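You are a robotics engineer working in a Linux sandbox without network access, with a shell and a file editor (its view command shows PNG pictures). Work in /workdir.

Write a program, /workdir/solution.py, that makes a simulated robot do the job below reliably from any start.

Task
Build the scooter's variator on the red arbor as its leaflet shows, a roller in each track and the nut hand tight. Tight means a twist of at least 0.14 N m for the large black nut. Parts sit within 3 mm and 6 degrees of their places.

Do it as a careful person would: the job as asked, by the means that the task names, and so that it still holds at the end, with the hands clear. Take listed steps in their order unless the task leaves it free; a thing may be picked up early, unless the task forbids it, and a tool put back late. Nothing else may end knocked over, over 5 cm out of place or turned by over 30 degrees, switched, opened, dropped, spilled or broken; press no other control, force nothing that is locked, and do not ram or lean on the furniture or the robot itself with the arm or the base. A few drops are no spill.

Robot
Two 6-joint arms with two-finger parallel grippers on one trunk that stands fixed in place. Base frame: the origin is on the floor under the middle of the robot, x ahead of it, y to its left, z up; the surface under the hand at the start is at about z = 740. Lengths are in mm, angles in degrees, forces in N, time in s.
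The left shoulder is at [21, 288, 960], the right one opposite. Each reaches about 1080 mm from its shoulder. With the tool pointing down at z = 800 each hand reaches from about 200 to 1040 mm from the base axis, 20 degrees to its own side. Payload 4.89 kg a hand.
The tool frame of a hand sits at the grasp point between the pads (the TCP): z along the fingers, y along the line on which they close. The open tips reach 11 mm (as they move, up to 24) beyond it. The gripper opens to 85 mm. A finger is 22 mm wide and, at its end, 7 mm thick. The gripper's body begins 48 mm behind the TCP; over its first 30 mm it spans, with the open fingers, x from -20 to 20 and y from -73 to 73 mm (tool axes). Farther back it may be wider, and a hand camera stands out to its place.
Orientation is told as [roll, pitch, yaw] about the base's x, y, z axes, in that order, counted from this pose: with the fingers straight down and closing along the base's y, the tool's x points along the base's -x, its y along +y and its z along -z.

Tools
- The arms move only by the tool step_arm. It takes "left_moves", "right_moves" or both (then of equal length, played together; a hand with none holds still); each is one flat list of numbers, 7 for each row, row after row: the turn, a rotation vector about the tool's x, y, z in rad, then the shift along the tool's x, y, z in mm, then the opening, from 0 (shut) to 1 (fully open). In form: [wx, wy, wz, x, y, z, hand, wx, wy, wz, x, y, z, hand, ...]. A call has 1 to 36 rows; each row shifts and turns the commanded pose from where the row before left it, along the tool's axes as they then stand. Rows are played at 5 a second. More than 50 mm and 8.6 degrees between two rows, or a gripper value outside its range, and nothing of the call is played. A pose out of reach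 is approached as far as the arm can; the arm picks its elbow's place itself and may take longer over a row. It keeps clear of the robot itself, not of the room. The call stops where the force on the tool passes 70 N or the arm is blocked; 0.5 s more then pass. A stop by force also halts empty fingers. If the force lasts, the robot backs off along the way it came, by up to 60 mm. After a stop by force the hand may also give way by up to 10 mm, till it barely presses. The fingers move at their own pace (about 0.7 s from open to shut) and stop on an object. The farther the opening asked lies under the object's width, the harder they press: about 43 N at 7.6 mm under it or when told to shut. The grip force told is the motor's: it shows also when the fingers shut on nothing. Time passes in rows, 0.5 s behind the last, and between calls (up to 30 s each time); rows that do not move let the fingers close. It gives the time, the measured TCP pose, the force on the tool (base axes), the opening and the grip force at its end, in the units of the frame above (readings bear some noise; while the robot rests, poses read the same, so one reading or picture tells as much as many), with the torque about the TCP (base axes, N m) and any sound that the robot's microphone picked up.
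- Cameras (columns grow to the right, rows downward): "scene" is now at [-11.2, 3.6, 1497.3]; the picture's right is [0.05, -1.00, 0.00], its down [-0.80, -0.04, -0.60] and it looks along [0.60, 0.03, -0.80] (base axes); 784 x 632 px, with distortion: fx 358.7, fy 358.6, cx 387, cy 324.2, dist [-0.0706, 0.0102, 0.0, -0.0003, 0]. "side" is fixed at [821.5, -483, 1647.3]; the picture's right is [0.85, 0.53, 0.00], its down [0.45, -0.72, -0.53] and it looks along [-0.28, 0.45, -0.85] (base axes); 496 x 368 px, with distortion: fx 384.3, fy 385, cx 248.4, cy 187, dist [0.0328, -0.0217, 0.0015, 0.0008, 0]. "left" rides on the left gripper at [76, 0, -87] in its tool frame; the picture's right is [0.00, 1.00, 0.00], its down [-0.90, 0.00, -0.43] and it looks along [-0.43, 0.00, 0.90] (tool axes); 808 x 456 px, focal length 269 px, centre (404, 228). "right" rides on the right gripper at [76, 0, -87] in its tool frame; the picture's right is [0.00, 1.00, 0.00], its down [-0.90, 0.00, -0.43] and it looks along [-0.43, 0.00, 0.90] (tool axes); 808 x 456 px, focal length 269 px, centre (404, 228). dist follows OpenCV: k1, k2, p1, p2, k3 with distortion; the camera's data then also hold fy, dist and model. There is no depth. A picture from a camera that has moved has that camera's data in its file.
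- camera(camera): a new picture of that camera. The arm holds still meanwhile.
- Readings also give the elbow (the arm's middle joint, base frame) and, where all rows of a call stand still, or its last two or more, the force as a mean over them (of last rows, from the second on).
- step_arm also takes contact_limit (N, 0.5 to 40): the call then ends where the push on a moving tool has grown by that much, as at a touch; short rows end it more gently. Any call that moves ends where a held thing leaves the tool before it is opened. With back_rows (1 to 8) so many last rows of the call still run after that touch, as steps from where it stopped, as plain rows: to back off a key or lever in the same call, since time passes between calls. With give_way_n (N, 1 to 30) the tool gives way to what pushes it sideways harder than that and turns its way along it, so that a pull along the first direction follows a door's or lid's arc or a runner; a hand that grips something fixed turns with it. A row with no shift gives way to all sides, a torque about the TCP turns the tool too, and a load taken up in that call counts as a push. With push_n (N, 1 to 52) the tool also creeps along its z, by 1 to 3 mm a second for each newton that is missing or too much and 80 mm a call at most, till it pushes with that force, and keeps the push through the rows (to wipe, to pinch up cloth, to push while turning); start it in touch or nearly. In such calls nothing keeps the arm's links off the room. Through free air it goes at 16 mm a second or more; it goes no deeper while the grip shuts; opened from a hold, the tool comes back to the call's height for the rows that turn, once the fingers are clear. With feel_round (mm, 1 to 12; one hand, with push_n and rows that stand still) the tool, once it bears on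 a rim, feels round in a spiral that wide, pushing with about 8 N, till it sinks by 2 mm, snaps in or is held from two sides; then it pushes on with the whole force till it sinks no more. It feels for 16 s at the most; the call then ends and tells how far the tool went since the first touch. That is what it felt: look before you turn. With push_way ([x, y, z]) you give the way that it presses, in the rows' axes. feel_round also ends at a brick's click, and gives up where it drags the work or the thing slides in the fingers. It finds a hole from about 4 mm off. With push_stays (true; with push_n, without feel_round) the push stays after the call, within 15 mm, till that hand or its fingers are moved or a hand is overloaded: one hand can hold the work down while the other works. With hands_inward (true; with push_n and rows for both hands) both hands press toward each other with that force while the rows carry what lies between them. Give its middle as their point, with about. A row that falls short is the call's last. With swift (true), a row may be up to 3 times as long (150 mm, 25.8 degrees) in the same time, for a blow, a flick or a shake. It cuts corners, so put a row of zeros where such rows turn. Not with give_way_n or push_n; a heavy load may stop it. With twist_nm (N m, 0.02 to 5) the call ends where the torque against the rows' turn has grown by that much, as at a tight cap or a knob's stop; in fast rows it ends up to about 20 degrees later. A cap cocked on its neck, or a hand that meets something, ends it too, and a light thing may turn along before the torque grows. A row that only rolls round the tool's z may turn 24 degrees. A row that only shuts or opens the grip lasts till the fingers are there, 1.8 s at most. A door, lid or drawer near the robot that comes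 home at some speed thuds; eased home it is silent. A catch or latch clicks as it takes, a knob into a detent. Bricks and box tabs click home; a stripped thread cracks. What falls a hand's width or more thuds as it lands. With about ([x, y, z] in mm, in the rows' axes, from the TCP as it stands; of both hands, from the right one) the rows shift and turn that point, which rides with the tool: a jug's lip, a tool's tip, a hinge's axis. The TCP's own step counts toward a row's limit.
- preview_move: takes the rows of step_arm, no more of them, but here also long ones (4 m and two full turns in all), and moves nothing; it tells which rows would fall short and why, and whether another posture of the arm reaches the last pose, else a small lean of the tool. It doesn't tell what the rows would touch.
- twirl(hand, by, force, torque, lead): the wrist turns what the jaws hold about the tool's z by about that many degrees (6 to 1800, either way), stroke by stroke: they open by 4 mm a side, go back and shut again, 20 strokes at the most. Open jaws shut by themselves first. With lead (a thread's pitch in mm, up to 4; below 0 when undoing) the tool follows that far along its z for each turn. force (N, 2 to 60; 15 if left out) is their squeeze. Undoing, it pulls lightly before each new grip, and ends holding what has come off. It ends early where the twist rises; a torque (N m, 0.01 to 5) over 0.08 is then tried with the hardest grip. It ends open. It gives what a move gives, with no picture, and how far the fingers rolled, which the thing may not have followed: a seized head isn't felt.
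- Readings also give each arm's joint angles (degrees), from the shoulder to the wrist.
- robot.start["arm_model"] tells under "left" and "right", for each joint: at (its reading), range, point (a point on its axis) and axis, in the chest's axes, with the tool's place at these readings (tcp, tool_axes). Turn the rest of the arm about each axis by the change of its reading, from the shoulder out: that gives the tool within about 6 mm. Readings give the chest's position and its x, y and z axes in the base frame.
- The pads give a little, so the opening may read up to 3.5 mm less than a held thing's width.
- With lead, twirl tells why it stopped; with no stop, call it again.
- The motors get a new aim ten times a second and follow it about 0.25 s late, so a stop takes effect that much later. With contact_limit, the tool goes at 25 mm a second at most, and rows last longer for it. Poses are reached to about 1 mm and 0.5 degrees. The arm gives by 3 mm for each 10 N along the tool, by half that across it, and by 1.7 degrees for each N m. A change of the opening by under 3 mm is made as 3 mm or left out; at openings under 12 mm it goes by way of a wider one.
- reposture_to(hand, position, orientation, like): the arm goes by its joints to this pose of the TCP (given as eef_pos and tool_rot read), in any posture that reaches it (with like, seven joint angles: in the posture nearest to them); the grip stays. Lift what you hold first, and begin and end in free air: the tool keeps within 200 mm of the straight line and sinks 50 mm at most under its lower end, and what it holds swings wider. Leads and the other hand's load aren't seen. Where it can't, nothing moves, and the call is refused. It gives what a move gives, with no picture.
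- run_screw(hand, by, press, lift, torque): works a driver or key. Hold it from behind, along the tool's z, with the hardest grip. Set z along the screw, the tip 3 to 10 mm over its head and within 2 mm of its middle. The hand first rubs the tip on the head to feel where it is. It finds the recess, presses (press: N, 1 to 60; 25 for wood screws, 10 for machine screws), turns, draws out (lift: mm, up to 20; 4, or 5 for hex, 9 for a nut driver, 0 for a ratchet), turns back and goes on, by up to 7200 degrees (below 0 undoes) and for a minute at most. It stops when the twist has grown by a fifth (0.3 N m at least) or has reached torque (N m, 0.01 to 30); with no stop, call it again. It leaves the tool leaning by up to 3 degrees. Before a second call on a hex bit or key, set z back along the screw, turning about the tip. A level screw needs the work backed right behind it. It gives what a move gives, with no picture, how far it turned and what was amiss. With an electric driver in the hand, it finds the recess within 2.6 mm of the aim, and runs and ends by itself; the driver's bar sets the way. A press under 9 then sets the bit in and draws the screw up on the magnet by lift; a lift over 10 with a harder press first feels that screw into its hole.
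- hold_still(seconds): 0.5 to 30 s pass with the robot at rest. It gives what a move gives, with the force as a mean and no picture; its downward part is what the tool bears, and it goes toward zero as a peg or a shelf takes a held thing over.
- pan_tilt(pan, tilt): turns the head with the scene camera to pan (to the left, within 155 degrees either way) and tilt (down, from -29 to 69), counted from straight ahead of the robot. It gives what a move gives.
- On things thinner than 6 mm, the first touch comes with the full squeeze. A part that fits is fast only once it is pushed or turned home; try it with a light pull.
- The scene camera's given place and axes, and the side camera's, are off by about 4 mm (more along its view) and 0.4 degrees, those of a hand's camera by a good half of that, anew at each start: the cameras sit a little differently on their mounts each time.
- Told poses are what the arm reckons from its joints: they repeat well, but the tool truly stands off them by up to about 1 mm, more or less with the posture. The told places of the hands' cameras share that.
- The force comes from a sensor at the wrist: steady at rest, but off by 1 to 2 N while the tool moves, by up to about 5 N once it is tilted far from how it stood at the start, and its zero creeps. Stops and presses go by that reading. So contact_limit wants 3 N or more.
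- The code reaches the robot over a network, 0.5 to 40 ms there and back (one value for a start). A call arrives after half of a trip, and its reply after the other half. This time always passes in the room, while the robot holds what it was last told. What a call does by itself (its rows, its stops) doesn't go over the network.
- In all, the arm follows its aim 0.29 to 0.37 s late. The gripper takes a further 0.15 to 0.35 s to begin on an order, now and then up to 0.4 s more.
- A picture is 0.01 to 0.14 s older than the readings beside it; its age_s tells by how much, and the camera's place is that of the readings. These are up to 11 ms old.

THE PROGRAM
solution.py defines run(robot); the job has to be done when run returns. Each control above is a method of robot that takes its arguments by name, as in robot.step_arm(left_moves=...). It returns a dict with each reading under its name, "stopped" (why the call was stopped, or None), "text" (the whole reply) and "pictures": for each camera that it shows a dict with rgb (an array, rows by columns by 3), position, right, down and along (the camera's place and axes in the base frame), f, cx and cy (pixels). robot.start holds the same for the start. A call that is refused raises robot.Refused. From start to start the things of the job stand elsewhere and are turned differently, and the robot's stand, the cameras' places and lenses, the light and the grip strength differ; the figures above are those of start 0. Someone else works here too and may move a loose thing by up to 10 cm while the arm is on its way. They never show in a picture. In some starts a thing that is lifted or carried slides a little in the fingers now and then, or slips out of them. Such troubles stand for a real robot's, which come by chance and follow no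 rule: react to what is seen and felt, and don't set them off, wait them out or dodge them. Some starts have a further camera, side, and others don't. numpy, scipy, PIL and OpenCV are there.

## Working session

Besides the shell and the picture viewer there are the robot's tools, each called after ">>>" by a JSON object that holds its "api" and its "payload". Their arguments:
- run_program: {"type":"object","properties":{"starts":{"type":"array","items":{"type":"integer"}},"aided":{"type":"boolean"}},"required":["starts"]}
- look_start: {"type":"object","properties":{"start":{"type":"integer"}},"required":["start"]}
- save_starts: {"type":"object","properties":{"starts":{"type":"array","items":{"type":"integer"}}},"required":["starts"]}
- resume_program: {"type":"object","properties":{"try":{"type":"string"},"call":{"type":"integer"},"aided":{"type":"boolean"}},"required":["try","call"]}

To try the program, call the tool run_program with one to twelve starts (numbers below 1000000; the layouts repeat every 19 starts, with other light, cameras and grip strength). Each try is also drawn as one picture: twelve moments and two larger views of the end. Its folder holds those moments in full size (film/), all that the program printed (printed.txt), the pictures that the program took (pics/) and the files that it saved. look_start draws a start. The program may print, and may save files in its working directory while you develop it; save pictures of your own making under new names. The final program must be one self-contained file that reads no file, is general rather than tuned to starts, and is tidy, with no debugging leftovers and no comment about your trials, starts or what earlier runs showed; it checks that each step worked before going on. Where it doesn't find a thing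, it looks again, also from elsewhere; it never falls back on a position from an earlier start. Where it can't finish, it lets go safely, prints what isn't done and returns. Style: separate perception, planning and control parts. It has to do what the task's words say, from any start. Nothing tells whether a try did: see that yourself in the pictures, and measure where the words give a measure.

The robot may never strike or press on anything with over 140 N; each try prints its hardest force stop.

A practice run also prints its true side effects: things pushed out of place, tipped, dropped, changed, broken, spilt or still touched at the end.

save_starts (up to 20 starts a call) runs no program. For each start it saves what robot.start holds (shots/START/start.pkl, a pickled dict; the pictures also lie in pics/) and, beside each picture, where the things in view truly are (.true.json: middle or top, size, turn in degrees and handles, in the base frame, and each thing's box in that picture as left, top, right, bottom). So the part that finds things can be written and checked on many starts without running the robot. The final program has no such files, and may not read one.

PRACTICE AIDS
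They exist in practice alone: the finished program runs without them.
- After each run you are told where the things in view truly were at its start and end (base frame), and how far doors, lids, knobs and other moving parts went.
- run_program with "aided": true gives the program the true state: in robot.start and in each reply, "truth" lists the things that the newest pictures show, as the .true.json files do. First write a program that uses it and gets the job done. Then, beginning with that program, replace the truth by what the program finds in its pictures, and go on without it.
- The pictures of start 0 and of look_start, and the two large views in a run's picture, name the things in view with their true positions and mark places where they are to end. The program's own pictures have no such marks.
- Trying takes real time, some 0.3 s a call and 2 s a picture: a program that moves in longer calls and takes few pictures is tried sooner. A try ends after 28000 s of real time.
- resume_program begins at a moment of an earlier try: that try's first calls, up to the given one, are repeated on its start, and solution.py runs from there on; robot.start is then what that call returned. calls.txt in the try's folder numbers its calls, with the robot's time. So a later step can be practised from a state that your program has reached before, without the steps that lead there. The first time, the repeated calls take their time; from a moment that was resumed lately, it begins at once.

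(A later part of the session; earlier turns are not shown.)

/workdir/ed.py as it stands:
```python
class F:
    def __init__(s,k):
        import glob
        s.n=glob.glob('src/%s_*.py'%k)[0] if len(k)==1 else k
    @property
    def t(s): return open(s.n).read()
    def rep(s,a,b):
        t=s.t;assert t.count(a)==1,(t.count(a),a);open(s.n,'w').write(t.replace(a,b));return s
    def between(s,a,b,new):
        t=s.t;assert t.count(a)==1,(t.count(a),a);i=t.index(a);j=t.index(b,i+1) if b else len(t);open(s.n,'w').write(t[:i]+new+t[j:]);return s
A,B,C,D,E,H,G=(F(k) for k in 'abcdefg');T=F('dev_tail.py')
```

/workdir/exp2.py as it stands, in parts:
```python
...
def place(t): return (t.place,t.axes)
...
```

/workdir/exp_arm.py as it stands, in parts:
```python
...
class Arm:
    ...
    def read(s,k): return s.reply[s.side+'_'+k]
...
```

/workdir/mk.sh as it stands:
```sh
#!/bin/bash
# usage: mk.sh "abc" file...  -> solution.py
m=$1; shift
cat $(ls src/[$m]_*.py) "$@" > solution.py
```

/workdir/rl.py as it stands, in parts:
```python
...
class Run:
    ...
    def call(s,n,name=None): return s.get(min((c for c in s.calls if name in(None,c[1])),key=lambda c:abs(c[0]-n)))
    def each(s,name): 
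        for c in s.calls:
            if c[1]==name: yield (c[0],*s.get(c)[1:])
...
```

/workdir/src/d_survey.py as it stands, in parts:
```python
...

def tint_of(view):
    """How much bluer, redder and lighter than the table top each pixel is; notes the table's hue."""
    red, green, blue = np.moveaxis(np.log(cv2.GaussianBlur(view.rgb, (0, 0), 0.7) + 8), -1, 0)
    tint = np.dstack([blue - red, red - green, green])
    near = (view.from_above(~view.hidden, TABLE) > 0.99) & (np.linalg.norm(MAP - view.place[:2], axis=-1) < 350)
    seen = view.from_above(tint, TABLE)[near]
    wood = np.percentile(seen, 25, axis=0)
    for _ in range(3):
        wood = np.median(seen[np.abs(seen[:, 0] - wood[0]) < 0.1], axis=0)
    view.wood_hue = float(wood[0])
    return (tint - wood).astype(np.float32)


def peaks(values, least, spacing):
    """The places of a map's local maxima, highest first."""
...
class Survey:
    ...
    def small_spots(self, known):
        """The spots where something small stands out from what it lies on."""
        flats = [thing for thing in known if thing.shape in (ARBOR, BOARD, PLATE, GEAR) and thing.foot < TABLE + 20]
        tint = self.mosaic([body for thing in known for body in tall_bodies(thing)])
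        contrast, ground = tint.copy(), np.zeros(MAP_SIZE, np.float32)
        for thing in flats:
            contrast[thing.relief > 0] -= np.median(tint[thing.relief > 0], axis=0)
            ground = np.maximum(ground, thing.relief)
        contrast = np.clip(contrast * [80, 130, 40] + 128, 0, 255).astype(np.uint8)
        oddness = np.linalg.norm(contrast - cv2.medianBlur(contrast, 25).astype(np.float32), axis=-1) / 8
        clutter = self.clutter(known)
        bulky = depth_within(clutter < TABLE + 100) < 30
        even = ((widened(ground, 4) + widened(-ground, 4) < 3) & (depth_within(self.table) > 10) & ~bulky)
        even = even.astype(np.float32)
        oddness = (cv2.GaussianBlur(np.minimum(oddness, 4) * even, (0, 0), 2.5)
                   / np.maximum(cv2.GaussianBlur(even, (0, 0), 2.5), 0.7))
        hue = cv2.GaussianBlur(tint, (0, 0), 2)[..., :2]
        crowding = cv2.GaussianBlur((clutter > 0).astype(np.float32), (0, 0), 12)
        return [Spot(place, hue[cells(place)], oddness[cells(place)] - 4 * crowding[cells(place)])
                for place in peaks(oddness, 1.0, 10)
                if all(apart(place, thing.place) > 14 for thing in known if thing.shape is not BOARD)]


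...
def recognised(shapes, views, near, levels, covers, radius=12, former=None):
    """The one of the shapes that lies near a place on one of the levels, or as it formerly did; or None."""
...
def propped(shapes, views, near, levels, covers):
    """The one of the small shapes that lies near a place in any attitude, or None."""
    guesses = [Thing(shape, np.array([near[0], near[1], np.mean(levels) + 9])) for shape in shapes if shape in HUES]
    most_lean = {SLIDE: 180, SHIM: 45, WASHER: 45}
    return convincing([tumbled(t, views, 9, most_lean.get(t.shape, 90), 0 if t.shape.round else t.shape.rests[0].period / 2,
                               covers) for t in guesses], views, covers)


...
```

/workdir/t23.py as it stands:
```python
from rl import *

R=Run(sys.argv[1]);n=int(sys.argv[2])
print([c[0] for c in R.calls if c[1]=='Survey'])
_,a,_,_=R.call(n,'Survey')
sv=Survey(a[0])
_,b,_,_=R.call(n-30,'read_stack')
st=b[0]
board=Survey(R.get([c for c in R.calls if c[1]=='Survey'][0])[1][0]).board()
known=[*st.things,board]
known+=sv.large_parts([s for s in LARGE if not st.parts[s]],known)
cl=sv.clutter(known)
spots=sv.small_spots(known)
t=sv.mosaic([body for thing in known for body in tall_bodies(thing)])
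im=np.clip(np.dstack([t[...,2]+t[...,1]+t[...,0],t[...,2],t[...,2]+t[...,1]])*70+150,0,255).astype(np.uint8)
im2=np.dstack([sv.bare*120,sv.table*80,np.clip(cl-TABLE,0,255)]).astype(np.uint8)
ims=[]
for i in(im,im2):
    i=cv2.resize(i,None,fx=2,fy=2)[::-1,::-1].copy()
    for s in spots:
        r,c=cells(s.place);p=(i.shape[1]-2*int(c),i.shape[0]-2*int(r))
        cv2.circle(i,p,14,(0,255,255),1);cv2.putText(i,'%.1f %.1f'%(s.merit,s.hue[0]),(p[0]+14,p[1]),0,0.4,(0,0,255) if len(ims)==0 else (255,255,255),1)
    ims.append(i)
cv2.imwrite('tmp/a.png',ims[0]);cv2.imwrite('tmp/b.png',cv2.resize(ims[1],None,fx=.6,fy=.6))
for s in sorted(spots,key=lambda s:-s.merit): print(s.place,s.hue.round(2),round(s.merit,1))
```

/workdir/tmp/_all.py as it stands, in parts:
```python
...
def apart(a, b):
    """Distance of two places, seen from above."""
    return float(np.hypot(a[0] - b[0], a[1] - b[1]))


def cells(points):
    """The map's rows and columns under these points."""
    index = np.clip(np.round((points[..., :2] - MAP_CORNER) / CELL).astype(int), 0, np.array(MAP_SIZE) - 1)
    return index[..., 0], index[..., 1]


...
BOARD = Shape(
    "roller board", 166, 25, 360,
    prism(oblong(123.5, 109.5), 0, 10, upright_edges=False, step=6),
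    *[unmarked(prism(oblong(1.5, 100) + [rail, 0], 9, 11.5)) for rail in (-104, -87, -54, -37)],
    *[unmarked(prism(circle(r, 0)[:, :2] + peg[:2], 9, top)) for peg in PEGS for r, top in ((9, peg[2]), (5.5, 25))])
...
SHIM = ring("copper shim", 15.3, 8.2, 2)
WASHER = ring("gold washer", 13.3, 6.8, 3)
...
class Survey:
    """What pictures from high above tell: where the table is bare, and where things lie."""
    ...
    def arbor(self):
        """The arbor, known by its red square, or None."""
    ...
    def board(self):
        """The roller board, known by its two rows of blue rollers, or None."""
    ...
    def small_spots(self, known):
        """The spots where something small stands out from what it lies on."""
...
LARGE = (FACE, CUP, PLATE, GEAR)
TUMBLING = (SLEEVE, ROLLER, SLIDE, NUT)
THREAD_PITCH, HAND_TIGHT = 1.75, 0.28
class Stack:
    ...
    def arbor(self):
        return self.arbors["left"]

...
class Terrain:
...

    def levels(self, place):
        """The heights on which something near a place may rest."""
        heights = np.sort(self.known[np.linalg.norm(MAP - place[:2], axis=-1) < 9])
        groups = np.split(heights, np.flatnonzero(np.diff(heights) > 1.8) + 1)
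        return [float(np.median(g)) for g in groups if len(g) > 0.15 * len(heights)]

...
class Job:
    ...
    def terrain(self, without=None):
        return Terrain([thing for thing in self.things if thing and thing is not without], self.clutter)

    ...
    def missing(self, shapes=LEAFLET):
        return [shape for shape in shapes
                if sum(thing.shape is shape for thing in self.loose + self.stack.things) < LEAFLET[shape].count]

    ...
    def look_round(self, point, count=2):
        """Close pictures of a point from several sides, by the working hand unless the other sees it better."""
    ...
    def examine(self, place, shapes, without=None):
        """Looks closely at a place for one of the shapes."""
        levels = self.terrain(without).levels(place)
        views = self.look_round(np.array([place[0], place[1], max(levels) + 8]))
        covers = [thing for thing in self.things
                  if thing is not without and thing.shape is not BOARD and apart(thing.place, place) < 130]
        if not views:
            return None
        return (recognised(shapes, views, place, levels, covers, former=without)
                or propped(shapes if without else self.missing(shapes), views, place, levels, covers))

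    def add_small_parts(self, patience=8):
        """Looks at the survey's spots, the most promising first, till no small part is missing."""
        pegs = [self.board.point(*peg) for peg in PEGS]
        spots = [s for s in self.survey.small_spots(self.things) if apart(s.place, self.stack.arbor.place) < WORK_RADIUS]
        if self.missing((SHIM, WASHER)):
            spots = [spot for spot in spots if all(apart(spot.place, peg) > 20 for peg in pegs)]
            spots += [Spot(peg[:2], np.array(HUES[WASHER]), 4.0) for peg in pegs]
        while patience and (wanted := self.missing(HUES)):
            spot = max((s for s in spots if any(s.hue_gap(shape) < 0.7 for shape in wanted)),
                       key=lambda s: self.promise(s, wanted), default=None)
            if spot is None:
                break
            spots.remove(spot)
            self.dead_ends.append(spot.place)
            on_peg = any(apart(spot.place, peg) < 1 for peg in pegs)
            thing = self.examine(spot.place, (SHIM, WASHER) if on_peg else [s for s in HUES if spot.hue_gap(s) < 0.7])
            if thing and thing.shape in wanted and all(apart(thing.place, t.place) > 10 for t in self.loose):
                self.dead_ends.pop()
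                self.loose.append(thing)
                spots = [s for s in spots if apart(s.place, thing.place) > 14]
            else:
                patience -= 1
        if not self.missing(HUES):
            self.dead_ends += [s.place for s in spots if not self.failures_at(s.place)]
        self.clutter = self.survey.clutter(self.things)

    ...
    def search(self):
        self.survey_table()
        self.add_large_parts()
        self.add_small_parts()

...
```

```bash
cd /workdir && sed -n 175,440p src/c_shapes.py; python3 t23.py 034_start106 280 | head -14; python3 t23.py 034_start117 260 | head -14
```

```text
NUT = Shape(
    "nut", 11, 12, 60, prism(round_about([(11, 0)], range(0, 360, 60)), 0, 12, bore=5.8),
    rests=[Rest(np.eye(3), 6, 60), Rest(turn("x", 90), 9.5, 180)])
SLIDE = Shape(
    "slide piece", 12, 17.5, 360, prism(u_form(7, 9.5), 7.8, 17.5), prism(u_form(4.3, 6.1), 1, 7.8),
    rests=[Rest(turn(axis, angle), height, 360) for axis, angle, height in (
        ("x", 0, 8.75), ("x", 180, 8.75), ("x", 90, 9.5), ("x", -90, 9.5), ("y", 90, 7), ("y", -98, 7.5))])
ONE_WAY_UP = (FACE, CUP, PLATE, SLIDE)
RIMS = {  # how parts look at any yaw
    CUP: Shape("", CUP.radius, CUP.height, 0, CUP.pieces[0]),
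    PLATE: Shape("", PLATE.radius, PLATE.height, 0, markings([circle(50.7, 1.5, 3)]), PLATE.pieces[1]),
    GEAR: ring("", 26.5, 7.5, GEAR.height)}


@dataclass(eq=False)
class Thing:
    """A shape at a place (its middle).

    support is the share of its outline that the pictures bear out; evidence weighs
    that by the outline's length, so that different shapes can be compared.
    """
    shape: Shape
    place: np.ndarray
    axes: np.ndarray = field(default_factory=lambda: np.eye(3))
    support: float = 0.0
    evidence: float = 0.0

    @property
    def yaw(self):
        return bearing(self.axes[:, 0]) if abs(self.axes[2, 0]) < 0.7 else bearing(self.axes[:, 1]) - 90

    @property
    def lean(self):
        """How far its axis stands off the attitude in which it is mounted."""
        return abs(slant(self.plain().axes[:, 2]) - slant(self.shape.rests[0].axes[:, 2]))

    @cached_property
    def edges(self):
        return self.shape.edges[:, :3] @ self.axes.T + self.place

    @property
    def foot(self):
        """The height of its lowest point."""
        return min(self.edges[:, 2].min(), self.point(0, 0, 0)[2])

    @cached_property
    def relief(self):
        """A map of the height of its top, zero beside it."""
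        relief = np.zeros(MAP_SIZE, np.float32)
        near = np.linalg.norm(MAP - self.place[:2], axis=-1) < self.shape.radius + 10
        places, tops = MAP[near], relief[near]
        for z in np.arange(self.place[2] + self.shape.height / 2 + 10, self.foot, -0.5):
            inside = self.shape.holds(self.local(np.column_stack([places, np.full(len(places), z)])))
            tops[inside] = np.maximum(tops[inside], z + 0.4)
        relief[near] = tops
        np.maximum.at(relief, cells(self.edges), self.edges[:, 2])
        return relief

    def local(self, points):
        return (points - self.place) @ self.axes

    def point(self, x, y, z):
        """A point of the thing, its height counted from the thing's foot."""
        return self.place + self.axes @ [x, y, z - self.shape.height / 2]

    def seen_from(self, pose):
        """The thing in the frame of a tool at this pose."""
        axes = tool_axes(pose)
        return replace(self, place=(self.place - pose[:3]) @ axes, axes=axes.T @ self.axes)

    def carried_to(self, pose):
        """A thing given in the tool frame, with the tool at this pose."""
        axes = tool_axes(pose)
        return replace(self, place=pose[:3] + axes @ self.place, axes=axes @ self.axes)

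    def plain(self):
        """The same thing, with its axes rid of turns that leave its shape as it is."""
        axes = self.axes @ turn("x", 180) if self.axes[2, 2] < 0 and self.shape not in ONE_WAY_UP else self.axes
        if self.shape.round:
            axes = turn("ZX", bearing(axes[:, 2]) + 90, slant(axes[:, 2]))
        return replace(self, axes=axes)

    def settled(self):
        """The thing turned into the nearest attitude in which it rests on a level surface."""
        ups = [sign * self.plain().axes @ rest.axes[2] for rest in self.shape.rests for sign in (1, -1)]
        up = min(ups, key=slant)
        return self.moved(np.array([0, 0, 0, *unit(np.cross(up, UP)) * slant(up)]))

    def on_table(self):
        """The thing as it lies flat on the table."""
        return replace(self.settled(), place=np.array([*self.place[:2], TABLE + self.shape.height / 2]))

    def outline(self, view, covers=()):
        """What a view sees of the thing, in the thing's frame."""
        own = self.shape.outline_from(self.local(view.place))
        points = own[:, :3] @ self.axes.T + self.place
        seen = view.shows(view.pixels(points), points)
        for other in covers:
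            seen &= ~other.shape.hides(other.local(points), other.local(view.place))
        return own[seen]

    def moved(self, by, frame=np.eye(3)):
        """The thing shifted and turned about its middle by a vector of six, in a frame's axes."""
        spin = Rotation.from_rotvec(frame @ by[3:], degrees=True).as_matrix()
        return replace(self, place=self.place + frame @ by[:3], axes=spin @ self.axes)


def rated(thing, views, covers=()):
    """The thing with the share of its outline that the views bear out."""
    values = np.concatenate([edge_support(v, carried(thing.outline(v, covers), thing.axes, thing.place))
                             for v in views])
    fair_sight = len(views) * len(thing.shape.edges) / 4 if covers else 20
    return replace(thing, support=float(values.sum() / max(len(values), fair_sight)),
                   evidence=float((values - 0.33).sum()))


def explained(thing, views, covers):
    """The share of the pictures' edges on and close round a thing that lie on its outline or on a known one."""
    on_outline, total = 0.0, 1.0
    for view in views:
        points = [t.outline(view)[:, :3] @ t.axes.T + t.place for t in (thing, *covers)]
        gaps = []
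        for pixels in (view.pixels(points[0]), view.pixels(np.vstack(points))):
            marks = np.ones(view.hidden.shape, np.uint8)
            marks[tuple(np.clip(pixels, 0, view.size - 1).round().astype(int).T[::-1])] = 0
            gaps.append(cv2.distanceTransform(marks, cv2.DIST_L2, 5))
        region = (view.shadow([thing.edges]) | (gaps[0] < 6)) & ~view.hidden
        edges = np.maximum(view.slopes[:, region].max(axis=0) - 100.0, 0)
        on_outline += edges[gaps[0][region] < 2.1].sum()
        total += edges[(gaps[0][region] < 2.1) | (gaps[1][region] > 2.1)].sum()
    return on_outline / total


def shown_through(thing, others, views):
    """How well the pictures bear out those edges of other things which this one would hide."""
    values = [np.zeros(1)]
    for view, other in product(views, others):
        outline = carried(other.outline(view, [o for o in others if o is not other]), other.axes, other.place)
        hidden = thing.shape.hides(thing.local(outline[:, :3]), thing.local(view.place))
        values.append(edge_support(view, outline[hidden]))
    return float(np.concatenate(values).mean())


def refined(thing, views, spread, frame=np.eye(3), covers=(), reaches=(3, 2, 1.5, 1.5)):
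    """Fits a thing to the views; spread is how far it may shift and turn, in a frame's axes."""
    def placed(outline):
        def at(q):
            now = thing.moved(q, frame)
            return carried(outline, now.axes, now.place)
        return at

    def tracks(p):
        return [(v, placed(thing.moved(p, frame).outline(v, covers))) for v in views]

    best = fit_outlines(tracks, np.zeros(6), np.maximum(spread, 1e-3), reaches)
    return rated(thing.moved(best, frame), views, covers)


def best_shift(thing, views, shifts, covers=()):
    """The thing at that one of the shifts where its outline meets the most edges."""
    total, count = np.zeros(len(shifts)), 0
    for view in views:
        outline = carried(thing.outline(view, covers), thing.axes, thing.place)
        outline = outline[::max(1, len(outline) // 70)]
        if len(outline):
            total += view.edges_met(outline, shifts)
            count += len(outline)
    return replace(thing, place=thing.place + shifts[total.argmax()], support=total.max() / max(count, 25))


def shift_grid(radius, step, heights=(0,)):
    ticks = np.arange(-np.ceil(radius / step), np.ceil(radius / step) + 1) * step
    return np.array([(x, y, z) for x, y, z in product(ticks, ticks, heights) if np.hypot(x, y) <= radius + step / 2])


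def sought(thing, views, shifts, turns, spread, frame=np.eye(3), covers=(), keep=1):
    """The best fit among shifts and turns (rotation vectors) of a thing, in a frame's axes."""
    tries = [best_shift(thing.moved(np.array([0, 0, 0, *t]), frame), views, shifts @ frame.T, covers) for t in turns]
    tries.sort(key=lambda t: -t.support)
    return max((refined(t, views, spread, frame, covers, reaches=(2, 1.5, 1.5)) for t in tries[:keep]),
               key=lambda t: t.evidence)


def leanings(most, step):
    """Directions and angles by which something may lean, spread evenly."""
    return [(way, tilt) for tilt in np.arange(0, most + 1, step)
            for way in np.linspace(0, 360, max(1, round(330 / step * np.sin(np.radians(tilt)))), endpoint=False)]


def tumbled(thing, views, radius, lean, spin, covers):
    """The best fit of a thing that may be shifted any way, lean and be spun round its axis, within limits."""
    turns = [(way, tilt, twist - way) for way, tilt in leanings(lean, 15) for twist in spins(spin, step=18)[:, 2]]
    turns = Rotation.from_euler("ZXZ", turns, degrees=True).as_rotvec(degrees=True)
    shifts = shift_grid(radius, 1.2, np.arange(-radius, radius + 1, 1.8))
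    shifts = shifts[np.linalg.norm(shifts, axis=1) < radius + 1]
    return sought(thing, views, shifts, turns, [2, 2, 2, 8, 8, 0 if thing.shape.round else 8], thing.axes, covers, keep=8)


def askew(shape, views, feet, covers):
    """The best fit of a disc or ring that leans any way, with its lowest side as high as one of the feet under it."""
    middle = feet.mean(axis=0)
    tries = [best_shift(Thing(RIMS.get(shape, shape), middle + UP * (shape.height / 2 + shape.radius * tilt / 80),
                              turn("ZX", way, tilt)), views, feet - middle)
             for way, tilt in leanings(42, 7 if shape.radius > 20 else 14)]
    tries.sort(key=lambda t: -t.support)
    rim = max((refined(t, views, [3, 3, 3, 4, 4, 0], t.axes, covers) for t in tries[:8]), key=lambda t: t.evidence)
    return sought(replace(rim, shape=shape), views, np.zeros((1, 3)), spins(shape.rests[0].period / 2, step=2),
                  [1, 1, 1, 2, 2, 0 if shape.round else 3], rim.axes, covers, keep=4)


def spins(span, axis=UP, step=1.5):
    return np.arange(-int(span / step), int(span / step) + 1)[:, None] * step * np.array(axis)


def hue_of(thing, views, percentile):
    """How much bluer than the table the top of a thing is."""
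    points = np.column_stack([MAP[thing.relief > 0], thing.relief[thing.relief > 0]])
    hues = []
    for view in views:
        pixels = view.pixels(points)
        hues += list(view.colours(pixels[:, None], view.hues)[view.shows(pixels, points), 0])
    return float(np.percentile(hues, percentile)) if hues else 0.0


def best_of(fits, least_support):
    return max((t for t in fits if t.support > least_support), key=lambda t: t.evidence, default=None)


def located(shape, views, near, level, radius, rests=None, covers=(), keep=4):
    """The best fit of a shape that rests on a level, within a radius of a place."""
    step = 1.6 / max(v.scale(np.array([near[0], near[1], level])) for v in views)
    shifts = shift_grid(radius, step)
    guesses = []
    for rest in rests or shape.rests:
        count = max(1, round(rest.period / min(12, np.degrees(2 * step / shape.radius))))
        tries = [best_shift(Thing(shape, np.array([near[0], near[1], level + rest.height]),
                                  turn("z", k * rest.period / count) @ rest.axes), views, shifts, covers)
                 for k in range(count)]
        guesses += [t for k, t in enumerate(tries)
                    if t.support >= max(tries[k - 1].support, tries[(k + 1) % count].support)]
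    guesses.sort(key=lambda t: -t.support)
    fits = [refined(t, views, [2, 2, 0.7, 0.3, 0.3, 6], covers=covers) for t in guesses[:keep]]
    return max(fits, key=lambda t: t.evidence)


# =============================================================================
# Perception: how a hand camera sits on its mount
# =============================================================================

def pad_outline(view):
    """The contours of the finger pads, in the base frame."""
    inner, outer, tip = view.width / 2 + 0.17, view.width / 2 + 6.5, tip_reach(view.width)
    lines = []
    for s in (-1, 1):
        lines += [line([11, s * (inner + 1), tip - 3], [11, s * (outer - 1), tip - 3], 0.5),
                  line([11, s * outer, tip - 5], [11, s * outer, tip - 13]),
                  line([6, s * inner, tip + 0.7], [-6, s * inner, tip + 0.7]),
                  line([-11, s * inner, tip - 6], [-11, s * inner, tip - 34], 2)]
    return carried(np.vstack(lines), tool_axes(view.pose), view.pose[:3])


def mount_tracks(views, arbor=None):
    """Tracks for fit_outlines: six parameters of the mount, then six of the arbor."""
    def placed(view, outline, on_arbor):
        def at(q):
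            view.remount(q[:6])
[40, 280, 381, 477]
[672. -76.] [-0.49  0.69] 4.0
[ 708. -434.] [ 0.53 -0.55] 4.0
[ 714. -470.] [ 0.46 -0.5 ] 4.0
[640.  12.] [-0.75  0.9 ] 3.9
[ 676. -478.] [ 0.55 -0.57] 3.9
[622. -12.] [-0.75  0.91] 3.9
[ 742. -544.] [ 0.33 -0.09] 3.9
[ 672. -434.] [ 0.46 -0.49] 3.9
[638. -58.] [-0.74  0.89] 3.9
[700.  20.] [-0.86  0.97] 3.8
[ 662. -586.] [-0.36  0.24] 3.8
[ 678. -550.] [ 0.35 -0.09] 3.8
[ 582. -212.] [ 0.99 -0.44] 3.7
[40, 257, 358, 455]
[582.  -8.] [-0.45  0.7 ] 4.0
[ 648. -500.] [ 0.31 -0.42] 4.0
[ 646. -466.] [ 0.4  -0.43] 4.0
[ 612. -508.] [ 0.54 -0.57] 4.0
[628.  -4.] [-0.68  0.94] 4.0
[606.  -2.] [-0.53  0.82] 4.0
[552. -50.] [-0.56  0.72] 3.9
[ 610. -104.] [-0.47  0.67] 3.9
[ 616. -458.] [ 0.38 -0.47] 3.9
[566. -84.] [-0.67  0.81] 3.9
[ 674. -572.] [ 0.28 -0.07] 3.8
[ 832. -600.] [ 0.01 -0.  ] 3.8
[ 884. -574.] [ 0.43 -0.14] 3.8
```

```bash
cd /workdir && python3 t23.py 034_start117 260 | awk -F'[][. ]+' '$2>700 && $2<800 && $3>-230 && $3<-130'; python3 t23.py 034_start106 280 | awk -F'[][. ]+' '$2>700 && $2<800 && $3>-230 && $3<-100'; python3 -c "
import cv2
a=cv2.imread('tmp/a.png');cv2.imwrite('tmp/a.png',cv2.resize(a[230:730,500:1250],None,fx=1.6,fy=1.6))"
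```

```text
awk: fatal: invalid regexp: invalid collating element: /[][. ]+/
Exception ignored on flushing sys.stdout:
BrokenPipeError: [Errno 32] Broken pipe
awk: fatal: invalid regexp: invalid collating element: /[][. ]+/
Exception ignored on flushing sys.stdout:
BrokenPipeError: [Errno 32] Broken pipe
```

View /workdir/tmp/a.png

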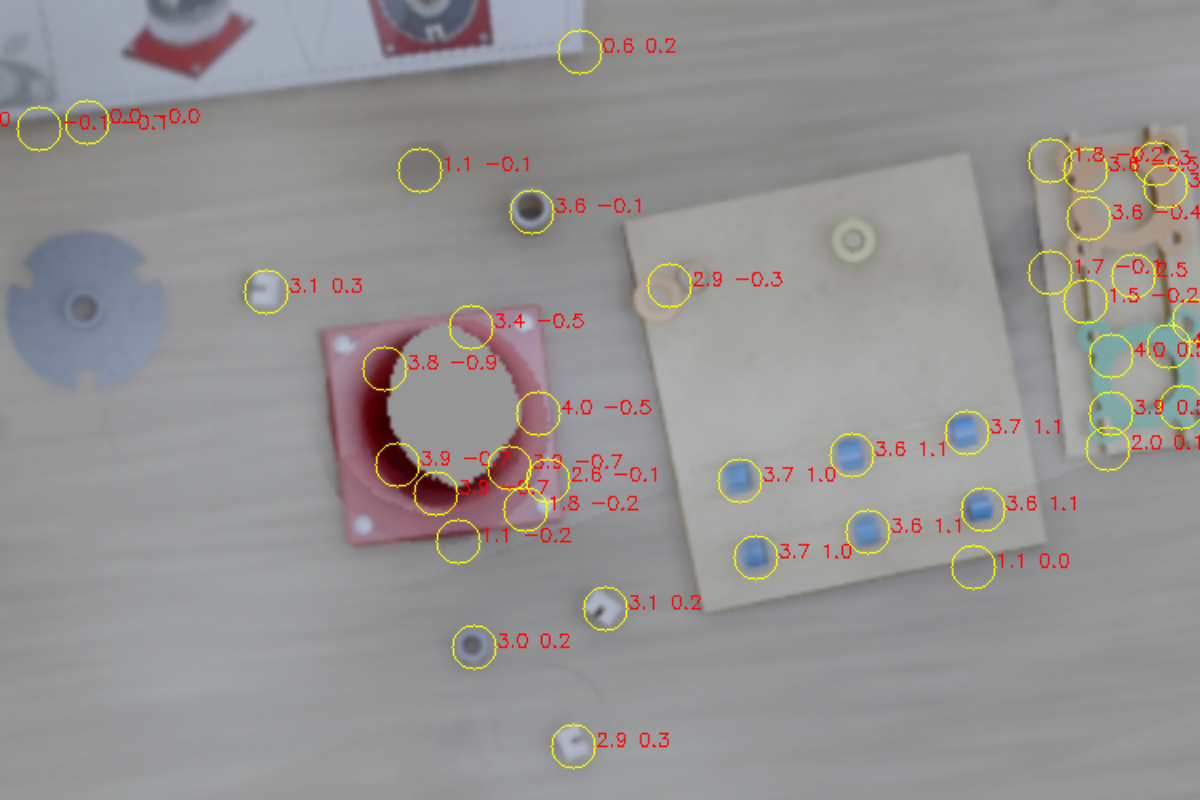

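```bash
cd /workdir && cat > tmp/e.py <<'EOF'
from ed import *
G.between('        levels = self.terrain(without).levels(place)','    def add_small_parts','''        terrain = self.terrain(without)
        levels = terrain.levels(place, 9)
        views = self.look_round(np.array([place[0], place[1], max(levels) + 8]))
        covers = [thing for thing in self.things
                  if thing is not without and thing.shape is not BOARD and apart(thing.place, place) < 130]
        if not views:
            return None
        wanted = shapes if without else self.missing(shapes)
        return (recognised(shapes, views, place, levels, covers, former=without)
                or recognised([s for s in wanted if s in RINGS], views, place, terrain.levels(place, 30), covers, 34)
                or propped(wanted, views, place, levels, covers))

''')
G.rep('if self.missing((SHIM, WASHER)):','if self.missing(RINGS):')
G.rep('(SHIM, WASHER) if on_peg','RINGS if on_peg')
E.rep('TUMBLING = (','RINGS = (SHIM, WASHER)\nTUMBLING = (')
E.rep('def levels(self, place):','def levels(self, place, within):')
E.rep('axis=-1) < 9])','axis=-1) < within])')
D.rep('''                for place in peaks(oddness, 1.0, 10)
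''','''                for place in peaks(oddness * (hue[..., 1] < BASE_RED), 1.0, 10)
''')
D.rep('''

def tint_of(view):''','''
BASE_RED = 0.42


def tint_of(view):''')
EOF
PYTHONPATH=. python3 tmp/e.py; sed -n 5,12p src/d_survey.py; grep -n "levels(" src/*.py t*.py | head
cat > t39.py <<'E'
from rl import *
for r,n,p in (('034_start106',288,(757,-172.6)),('034_start117',263,(759.1,-200.4)),('034_start117',284,(748,-160)),('034_start117',269,(775,-302)),('034_start106',294,(777,-274)),('034_start106',302,(672,-76)),('034_start117',318,(648,-428))):
    R=Run(r);_,a,kw,res=R.call(n,'recognised')
    t=recognised([SHIM],a[1],np.array(p),[740.,750.4],a[4],34);print(r,n,t and (t.place.round(1),t.support,t.lean))
E
python3 t39.py; python3 t23.py 034_start106 280 > /dev/null;  python3 -c "
import cv2
a=cv2.imread('tmp/a.png');cv2.imwrite('tmp/a.png',a[230:730,500:1250])"
```

```text
# =============================================================================

HUES = {ROLLER: (1.1, -0.48), SHIM: (-0.2, 0.1), WASHER: (0.05, -0.1),
        SLIDE: (0.33, -0.13), SLEEVE: (0.33, -0.13), NUT: (0.33, -0.13)}

BASE_RED = 0.42


src/e_plan.py:194:    def levels(self, place, within):
src/g_job.py:154:        levels = terrain.levels(place, 9)
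src/g_job.py:162:                or recognised([s for s in wanted if s in RINGS], views, place, terrain.levels(place, 30), covers, 34)
034_start106 288 (array([ 742.7, -153. ,  750.9]), 0.6870723461798512, 0.04945106530817115)
034_start117 263 (array([ 748.9, -174.6,  751.2]), 0.688934120360947, 0.018475187962093045)
034_start117 284 (array([ 749.3, -175.2,  750.8]), 0.7096682271524527, 0.04254572776351388)
034_start117 269 None
034_start106 294 None
034_start106 302 None
034_start117 318 None
```

View /workdir/tmp/a.png

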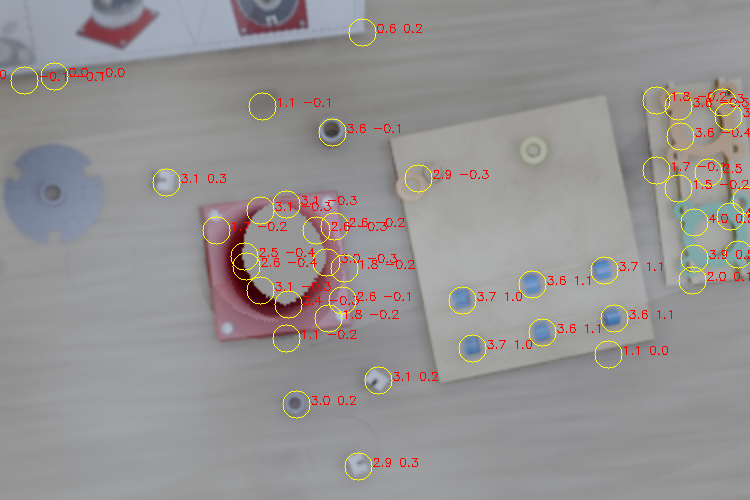

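```bash
cd /workdir && cat > tmp/e.py <<'EOF'
from ed import *
D.rep('''                for place in peaks(oddness * (hue[..., 1] < BASE_RED), 1.0, 10)
''','''                for place in peaks(oddness, 1.0, 10)
''')
D.rep('''}

BASE_RED = 0.42
''','''}
''')
EOF
PYTHONPATH=. python3 tmp/e.py
cat > t40.py <<'E'
from rl import *
for d in sorted(glob.glob('runs/02[78]_*')):
    R=Run(d[5:]);
    import re
    T=open(d+'/trace.txt').read();arb=np.array(eval(re.search(r'<arbor \[(.*?)\]',T).group(1)))
    on=[(m.group(2),np.array(eval(m.group(3)))) for m in re.finditer(r'#(\d+)   examine \[\[[-\d.]+, [-\d.]+\]\] -> <(\w+) \[(.*?)\]',T) if int(m.group(1))<170]
    on=[o for o in on if apart(o[1],arb)<85]
    if not on: continue
    n,a,kw,res=next(R.each('Survey'))
    S=Survey(a[0]);known=[S.arbor(),S.board()];sp=S.small_spots(known)
    for nm,p in on:
        s=min(sp,key=lambda s:apart(s.place,p));print(d,nm,round(apart(p,arb)),round(apart(s.place,p)),s.hue.round(2),round(s.merit,1))
E
python3 t40.py
```

```text
runs/027_start100 piece 37 2 [ 0.32 -0.07] 3.7
runs/027_start100 sleeve 35 8 [-0.1   0.25] 3.8
runs/027_start102 piece 33 4 [ 0.29 -0.02] 3.4
runs/027_start103 piece 45 3 [ 0.35 -0.07] 3.8
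runs/027_start106 piece 66 1 [ 0.23 -0.04] 3.7
runs/028_start106 piece 66 0 [ 0.22 -0.03] 3.7
runs/028_start110 piece 49 3 [ 0.25 -0.02] 3.7
runs/028_start112 piece 30 5 [0.22 0.01] 3.7
runs/028_start114 nut 35 7 [0.19 0.08] 3.2
```

```bash
cd /workdir && cat > tmp/e.py <<'EOF'
from ed import *
D.rep('''                for place in peaks(oddness, 1.0, 10)
''','''                for place in peaks(oddness, 1.0, 10) if hue[cells(place)][1] < SHADED_RED
''')
D.rep('''NUT: (0.33, -0.13)}
''','''NUT: (0.33, -0.13)}
SHADED_RED = 0.55
''')
EOF
PYTHONPATH=. python3 tmp/e.py; cat t37.py; python3 t37.py 2>&1 | tail -60 | cut -c1-150
```

```text
# pinches on rings on their pegs
import sys,glob,pickle,re,numpy as np
rows=[]
for d in sorted(glob.glob('runs/02[2-9]*')+glob.glob('runs/03*')):
    try: start,log,*_=pickle.load(open(d+'/log.pkl','rb'))
    except Exception: continue
    T=open(d+'/trace.txt').read()
    for m in re.finditer(r'#(\d+)   pinch \[(29.8|26.2)\] -> (\w+)',T):
        n=int(m.group(1));kw,r=log[n-1][1:];side='left' if 'left_moves' in kw else 'right'
        p=np.array(r[side+'_eef_pos']);k=n
        while log[k-1][0]!='camera':k-=1
        t=min(log[k-1][2].get('truth') or [None],key=lambda t:t and np.linalg.norm(t['centre']-p+[0,0,20]))
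        if not t or not 757<t['centre'][2]<763: continue
        yaw=r[side+'_tool_rot'][2];a=np.radians(yaw);e=(t['centre']-p)[:2]
        rows.append((d[5:],n,m.group(2),m.group(3),n-k,p[2],(yaw-t['yaw'])%45,e@[np.cos(a),np.sin(a)],e@[-np.sin(a),np.cos(a)],r[side+'_grip_width'],r[side+'_grip_force']))
for w in('29.8','26.2'):
    rs=[r for r in rows if r[2]==w];print(w,len(rs),'z',np.percentile([r[5] for r in rs],[0,50,100]))
    for r in sorted(rs,key=lambda r:r[6]):
        if r[3]=='False' or w=='29.8' and r[0]>'027': print(r[0],r[1],r[3],r[4],'z%.1f a%.0f x%.1f y%.1f w%.1f g%.0f'%r[5:])
028_start111 201 True 3 z779.6 a4 x0.2 y0.1 w30.8 g18
032_start106 219 True 7 z778.7 a4 x0.2 y-0.2 w30.7 g19
028_start115 222 True 4 z779.9 a4 x-0.6 y-0.3 w30.8 g43
028_start106 220 True 3 z778.1 a6 x-0.2 y-0.0 w30.7 g19
028_start112 226 True 3 z779.8 a7 x-0.5 y0.4 w30.8 g24
034_start108 212 True 5 z779.5 a8 x-0.4 y-0.2 w30.4 g23
027_start102 224 True 5 z779.9 a9 x-1.7 y0.3 w30.4 g20
028_start110 246 True 5 z779.9 a9 x-0.0 y0.9 w30.4 g32
027_start106 311 True 8 z778.7 a10 x-0.9 y-0.5 w30.4 g19
027_start103 315 True 5 z779.4 a11 x-0.0 y0.7 w30.4 g27
032_start111 286 True 5 z776.9 a11 x0.4 y0.0 w30.0 g18
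027_start100 313 True 5 z779.7 a12 x-0.5 y0.7 w30.2 g22
028_start105 275 True 4 z778.8 a12 x-0.3 y0.4 w30.0 g16
028_start116 204 True 3 z779.6 a12 x-1.0 y0.2 w30.0 g21
028_start117 316 True 8 z779.4 a12 x-1.2 y-0.1 w30.0 g20
032_start113 196 True 5 z779.4 a12 x0.0 y0.6 w28.8 g19
027_start109 260 True 3 z780.0 a14 x-0.1 y0.4 w30.0 g18
027_start101 226 True 4 z779.2 a14 x-0.7 y0.9 w28.8 g19
034_start113 195 True 4 z778.5 a14 x0.2 y1.1 w28.8 g19
034_start101 224 True 4 z778.9 a15 x0.2 y0.5 w28.8 g18
028_start118 236 True 3 z779.5 a16 x0.3 y0.1 w28.8 g20
032_start115 214 True 6 z780.6 a16 x-0.2 y0.6 w28.8 g25
028_start113 202 True 4 z780.7 a17 x0.3 y0.9 w28.8 g19
028_start114 242 True 3 z780.0 a17 x-0.4 y-0.3 w28.8 g17
032_start101 213 True 3 z779.0 a18 x-0.9 y-0.1 w28.8 g18
027_start108 223 True 8 z779.7 a18 x-0.4 y-0.3 w28.8 g20
027_start104 260 True 5 z780.0 a19 x-0.2 y-1.4 w28.9 g18
034_start115 215 True 6 z779.7 a19 x-0.5 y0.2 w28.8 g24
032_start111 292 True 11 z778.4 a19 x1.1 y-0.2 w28.8 g18
032_start117 198 True 11 z780.0 a19 x-0.1 y-0.2 w28.8 g18
034_start108 218 True 11 z779.4 a19 x-0.3 y-0.2 w28.8 g19
028_start105 281 True 10 z778.8 a20 x-0.2 y0.4 w28.8 g18
028_start116 207 True 6 z779.6 a20 x-1.0 y0.3 w28.9 g20
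034_start111 199 True 6 z777.2 a20 x-0.3 y-1.0 w28.3 g18
027_start102 227 True 8 z779.8 a20 x-1.7 y1.0 w28.4 g20
028_start110 249 True 8 z779.9 a20 x0.2 y0.9 w28.9 g24
028_start111 204 False 6 z779.6 a20 x0.1 y0.1 w24.1 g0
028_start115 225 True 7 z779.9 a21 x-0.6 y0.0 w28.8 g25
028_start106 226 True 9 z778.0 a21 x-0.2 y-0.1 w28.8 g19
027_start100 316 True 8 z779.9 a22 x-0.6 y1.0 w28.8 g21
027_start109 263 True 6 z780.1 a22 x-0.0 y0.4 w28.5 g19
027_start103 318 True 8 z779.3 a23 x0.2 y0.7 w28.8 g22
027_start107 247 True 4 z779.1 a23 x-0.6 y0.7 w28.4 g16
028_start117 319 True 11 z779.2 a24 x-1.4 y-0.8 w28.3 g19
028_start112 232 True 9 z779.0 a24 x-0.2 y0.3 w28.3 g19
034_start106 215 True 7 z778.2 a24 x0.5 y-0.1 w28.8 g19
027_start106 314 True 11 z778.6 a25 x-0.7 y-0.3 w28.5 g19
032_start106 222 True 10 z778.6 a26 x0.3 y-0.2 w28.5 g19
034_start117 192 True 8 z780.0 a29 x-0.7 y-0.9 w28.8 g18
032_start117 195 True 8 z780.9 a30 x0.1 y-0.2 w30.0 g18
028_start112 229 True 6 z779.9 a35 x-0.7 y0.2 w30.4 g24
028_start106 223 True 6 z778.0 a36 x-0.1 y-0.2 w30.4 g19
034_start106 212 True 4 z778.2 a36 x0.5 y-0.2 w30.4 g19
032_start106 216 True 4 z778.6 a37 x0.2 y-0.0 w30.4 g19
027_start106 308 True 5 z778.7 a40 x-0.7 y-0.7 w30.7 g20
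028_start117 313 True 5 z779.2 a40 x-1.2 y-0.3 w30.8 g23
034_start108 215 True 8 z779.5 a41 x-0.2 y-0.3 w30.8 g24
028_start118 221 False 4 z783.8 a45 x0.5 y-0.8 w24.8 g0
032_start115 211 True 3 z780.7 a45 x-0.5 y0.4 w30.8 g43
26.2 60 z [778.7 780.  781.7]
```

```bash
cd /workdir; ./mk.sh a-g dev_tail.py; python3 -c "import solution"
```

```text
(no output)
```

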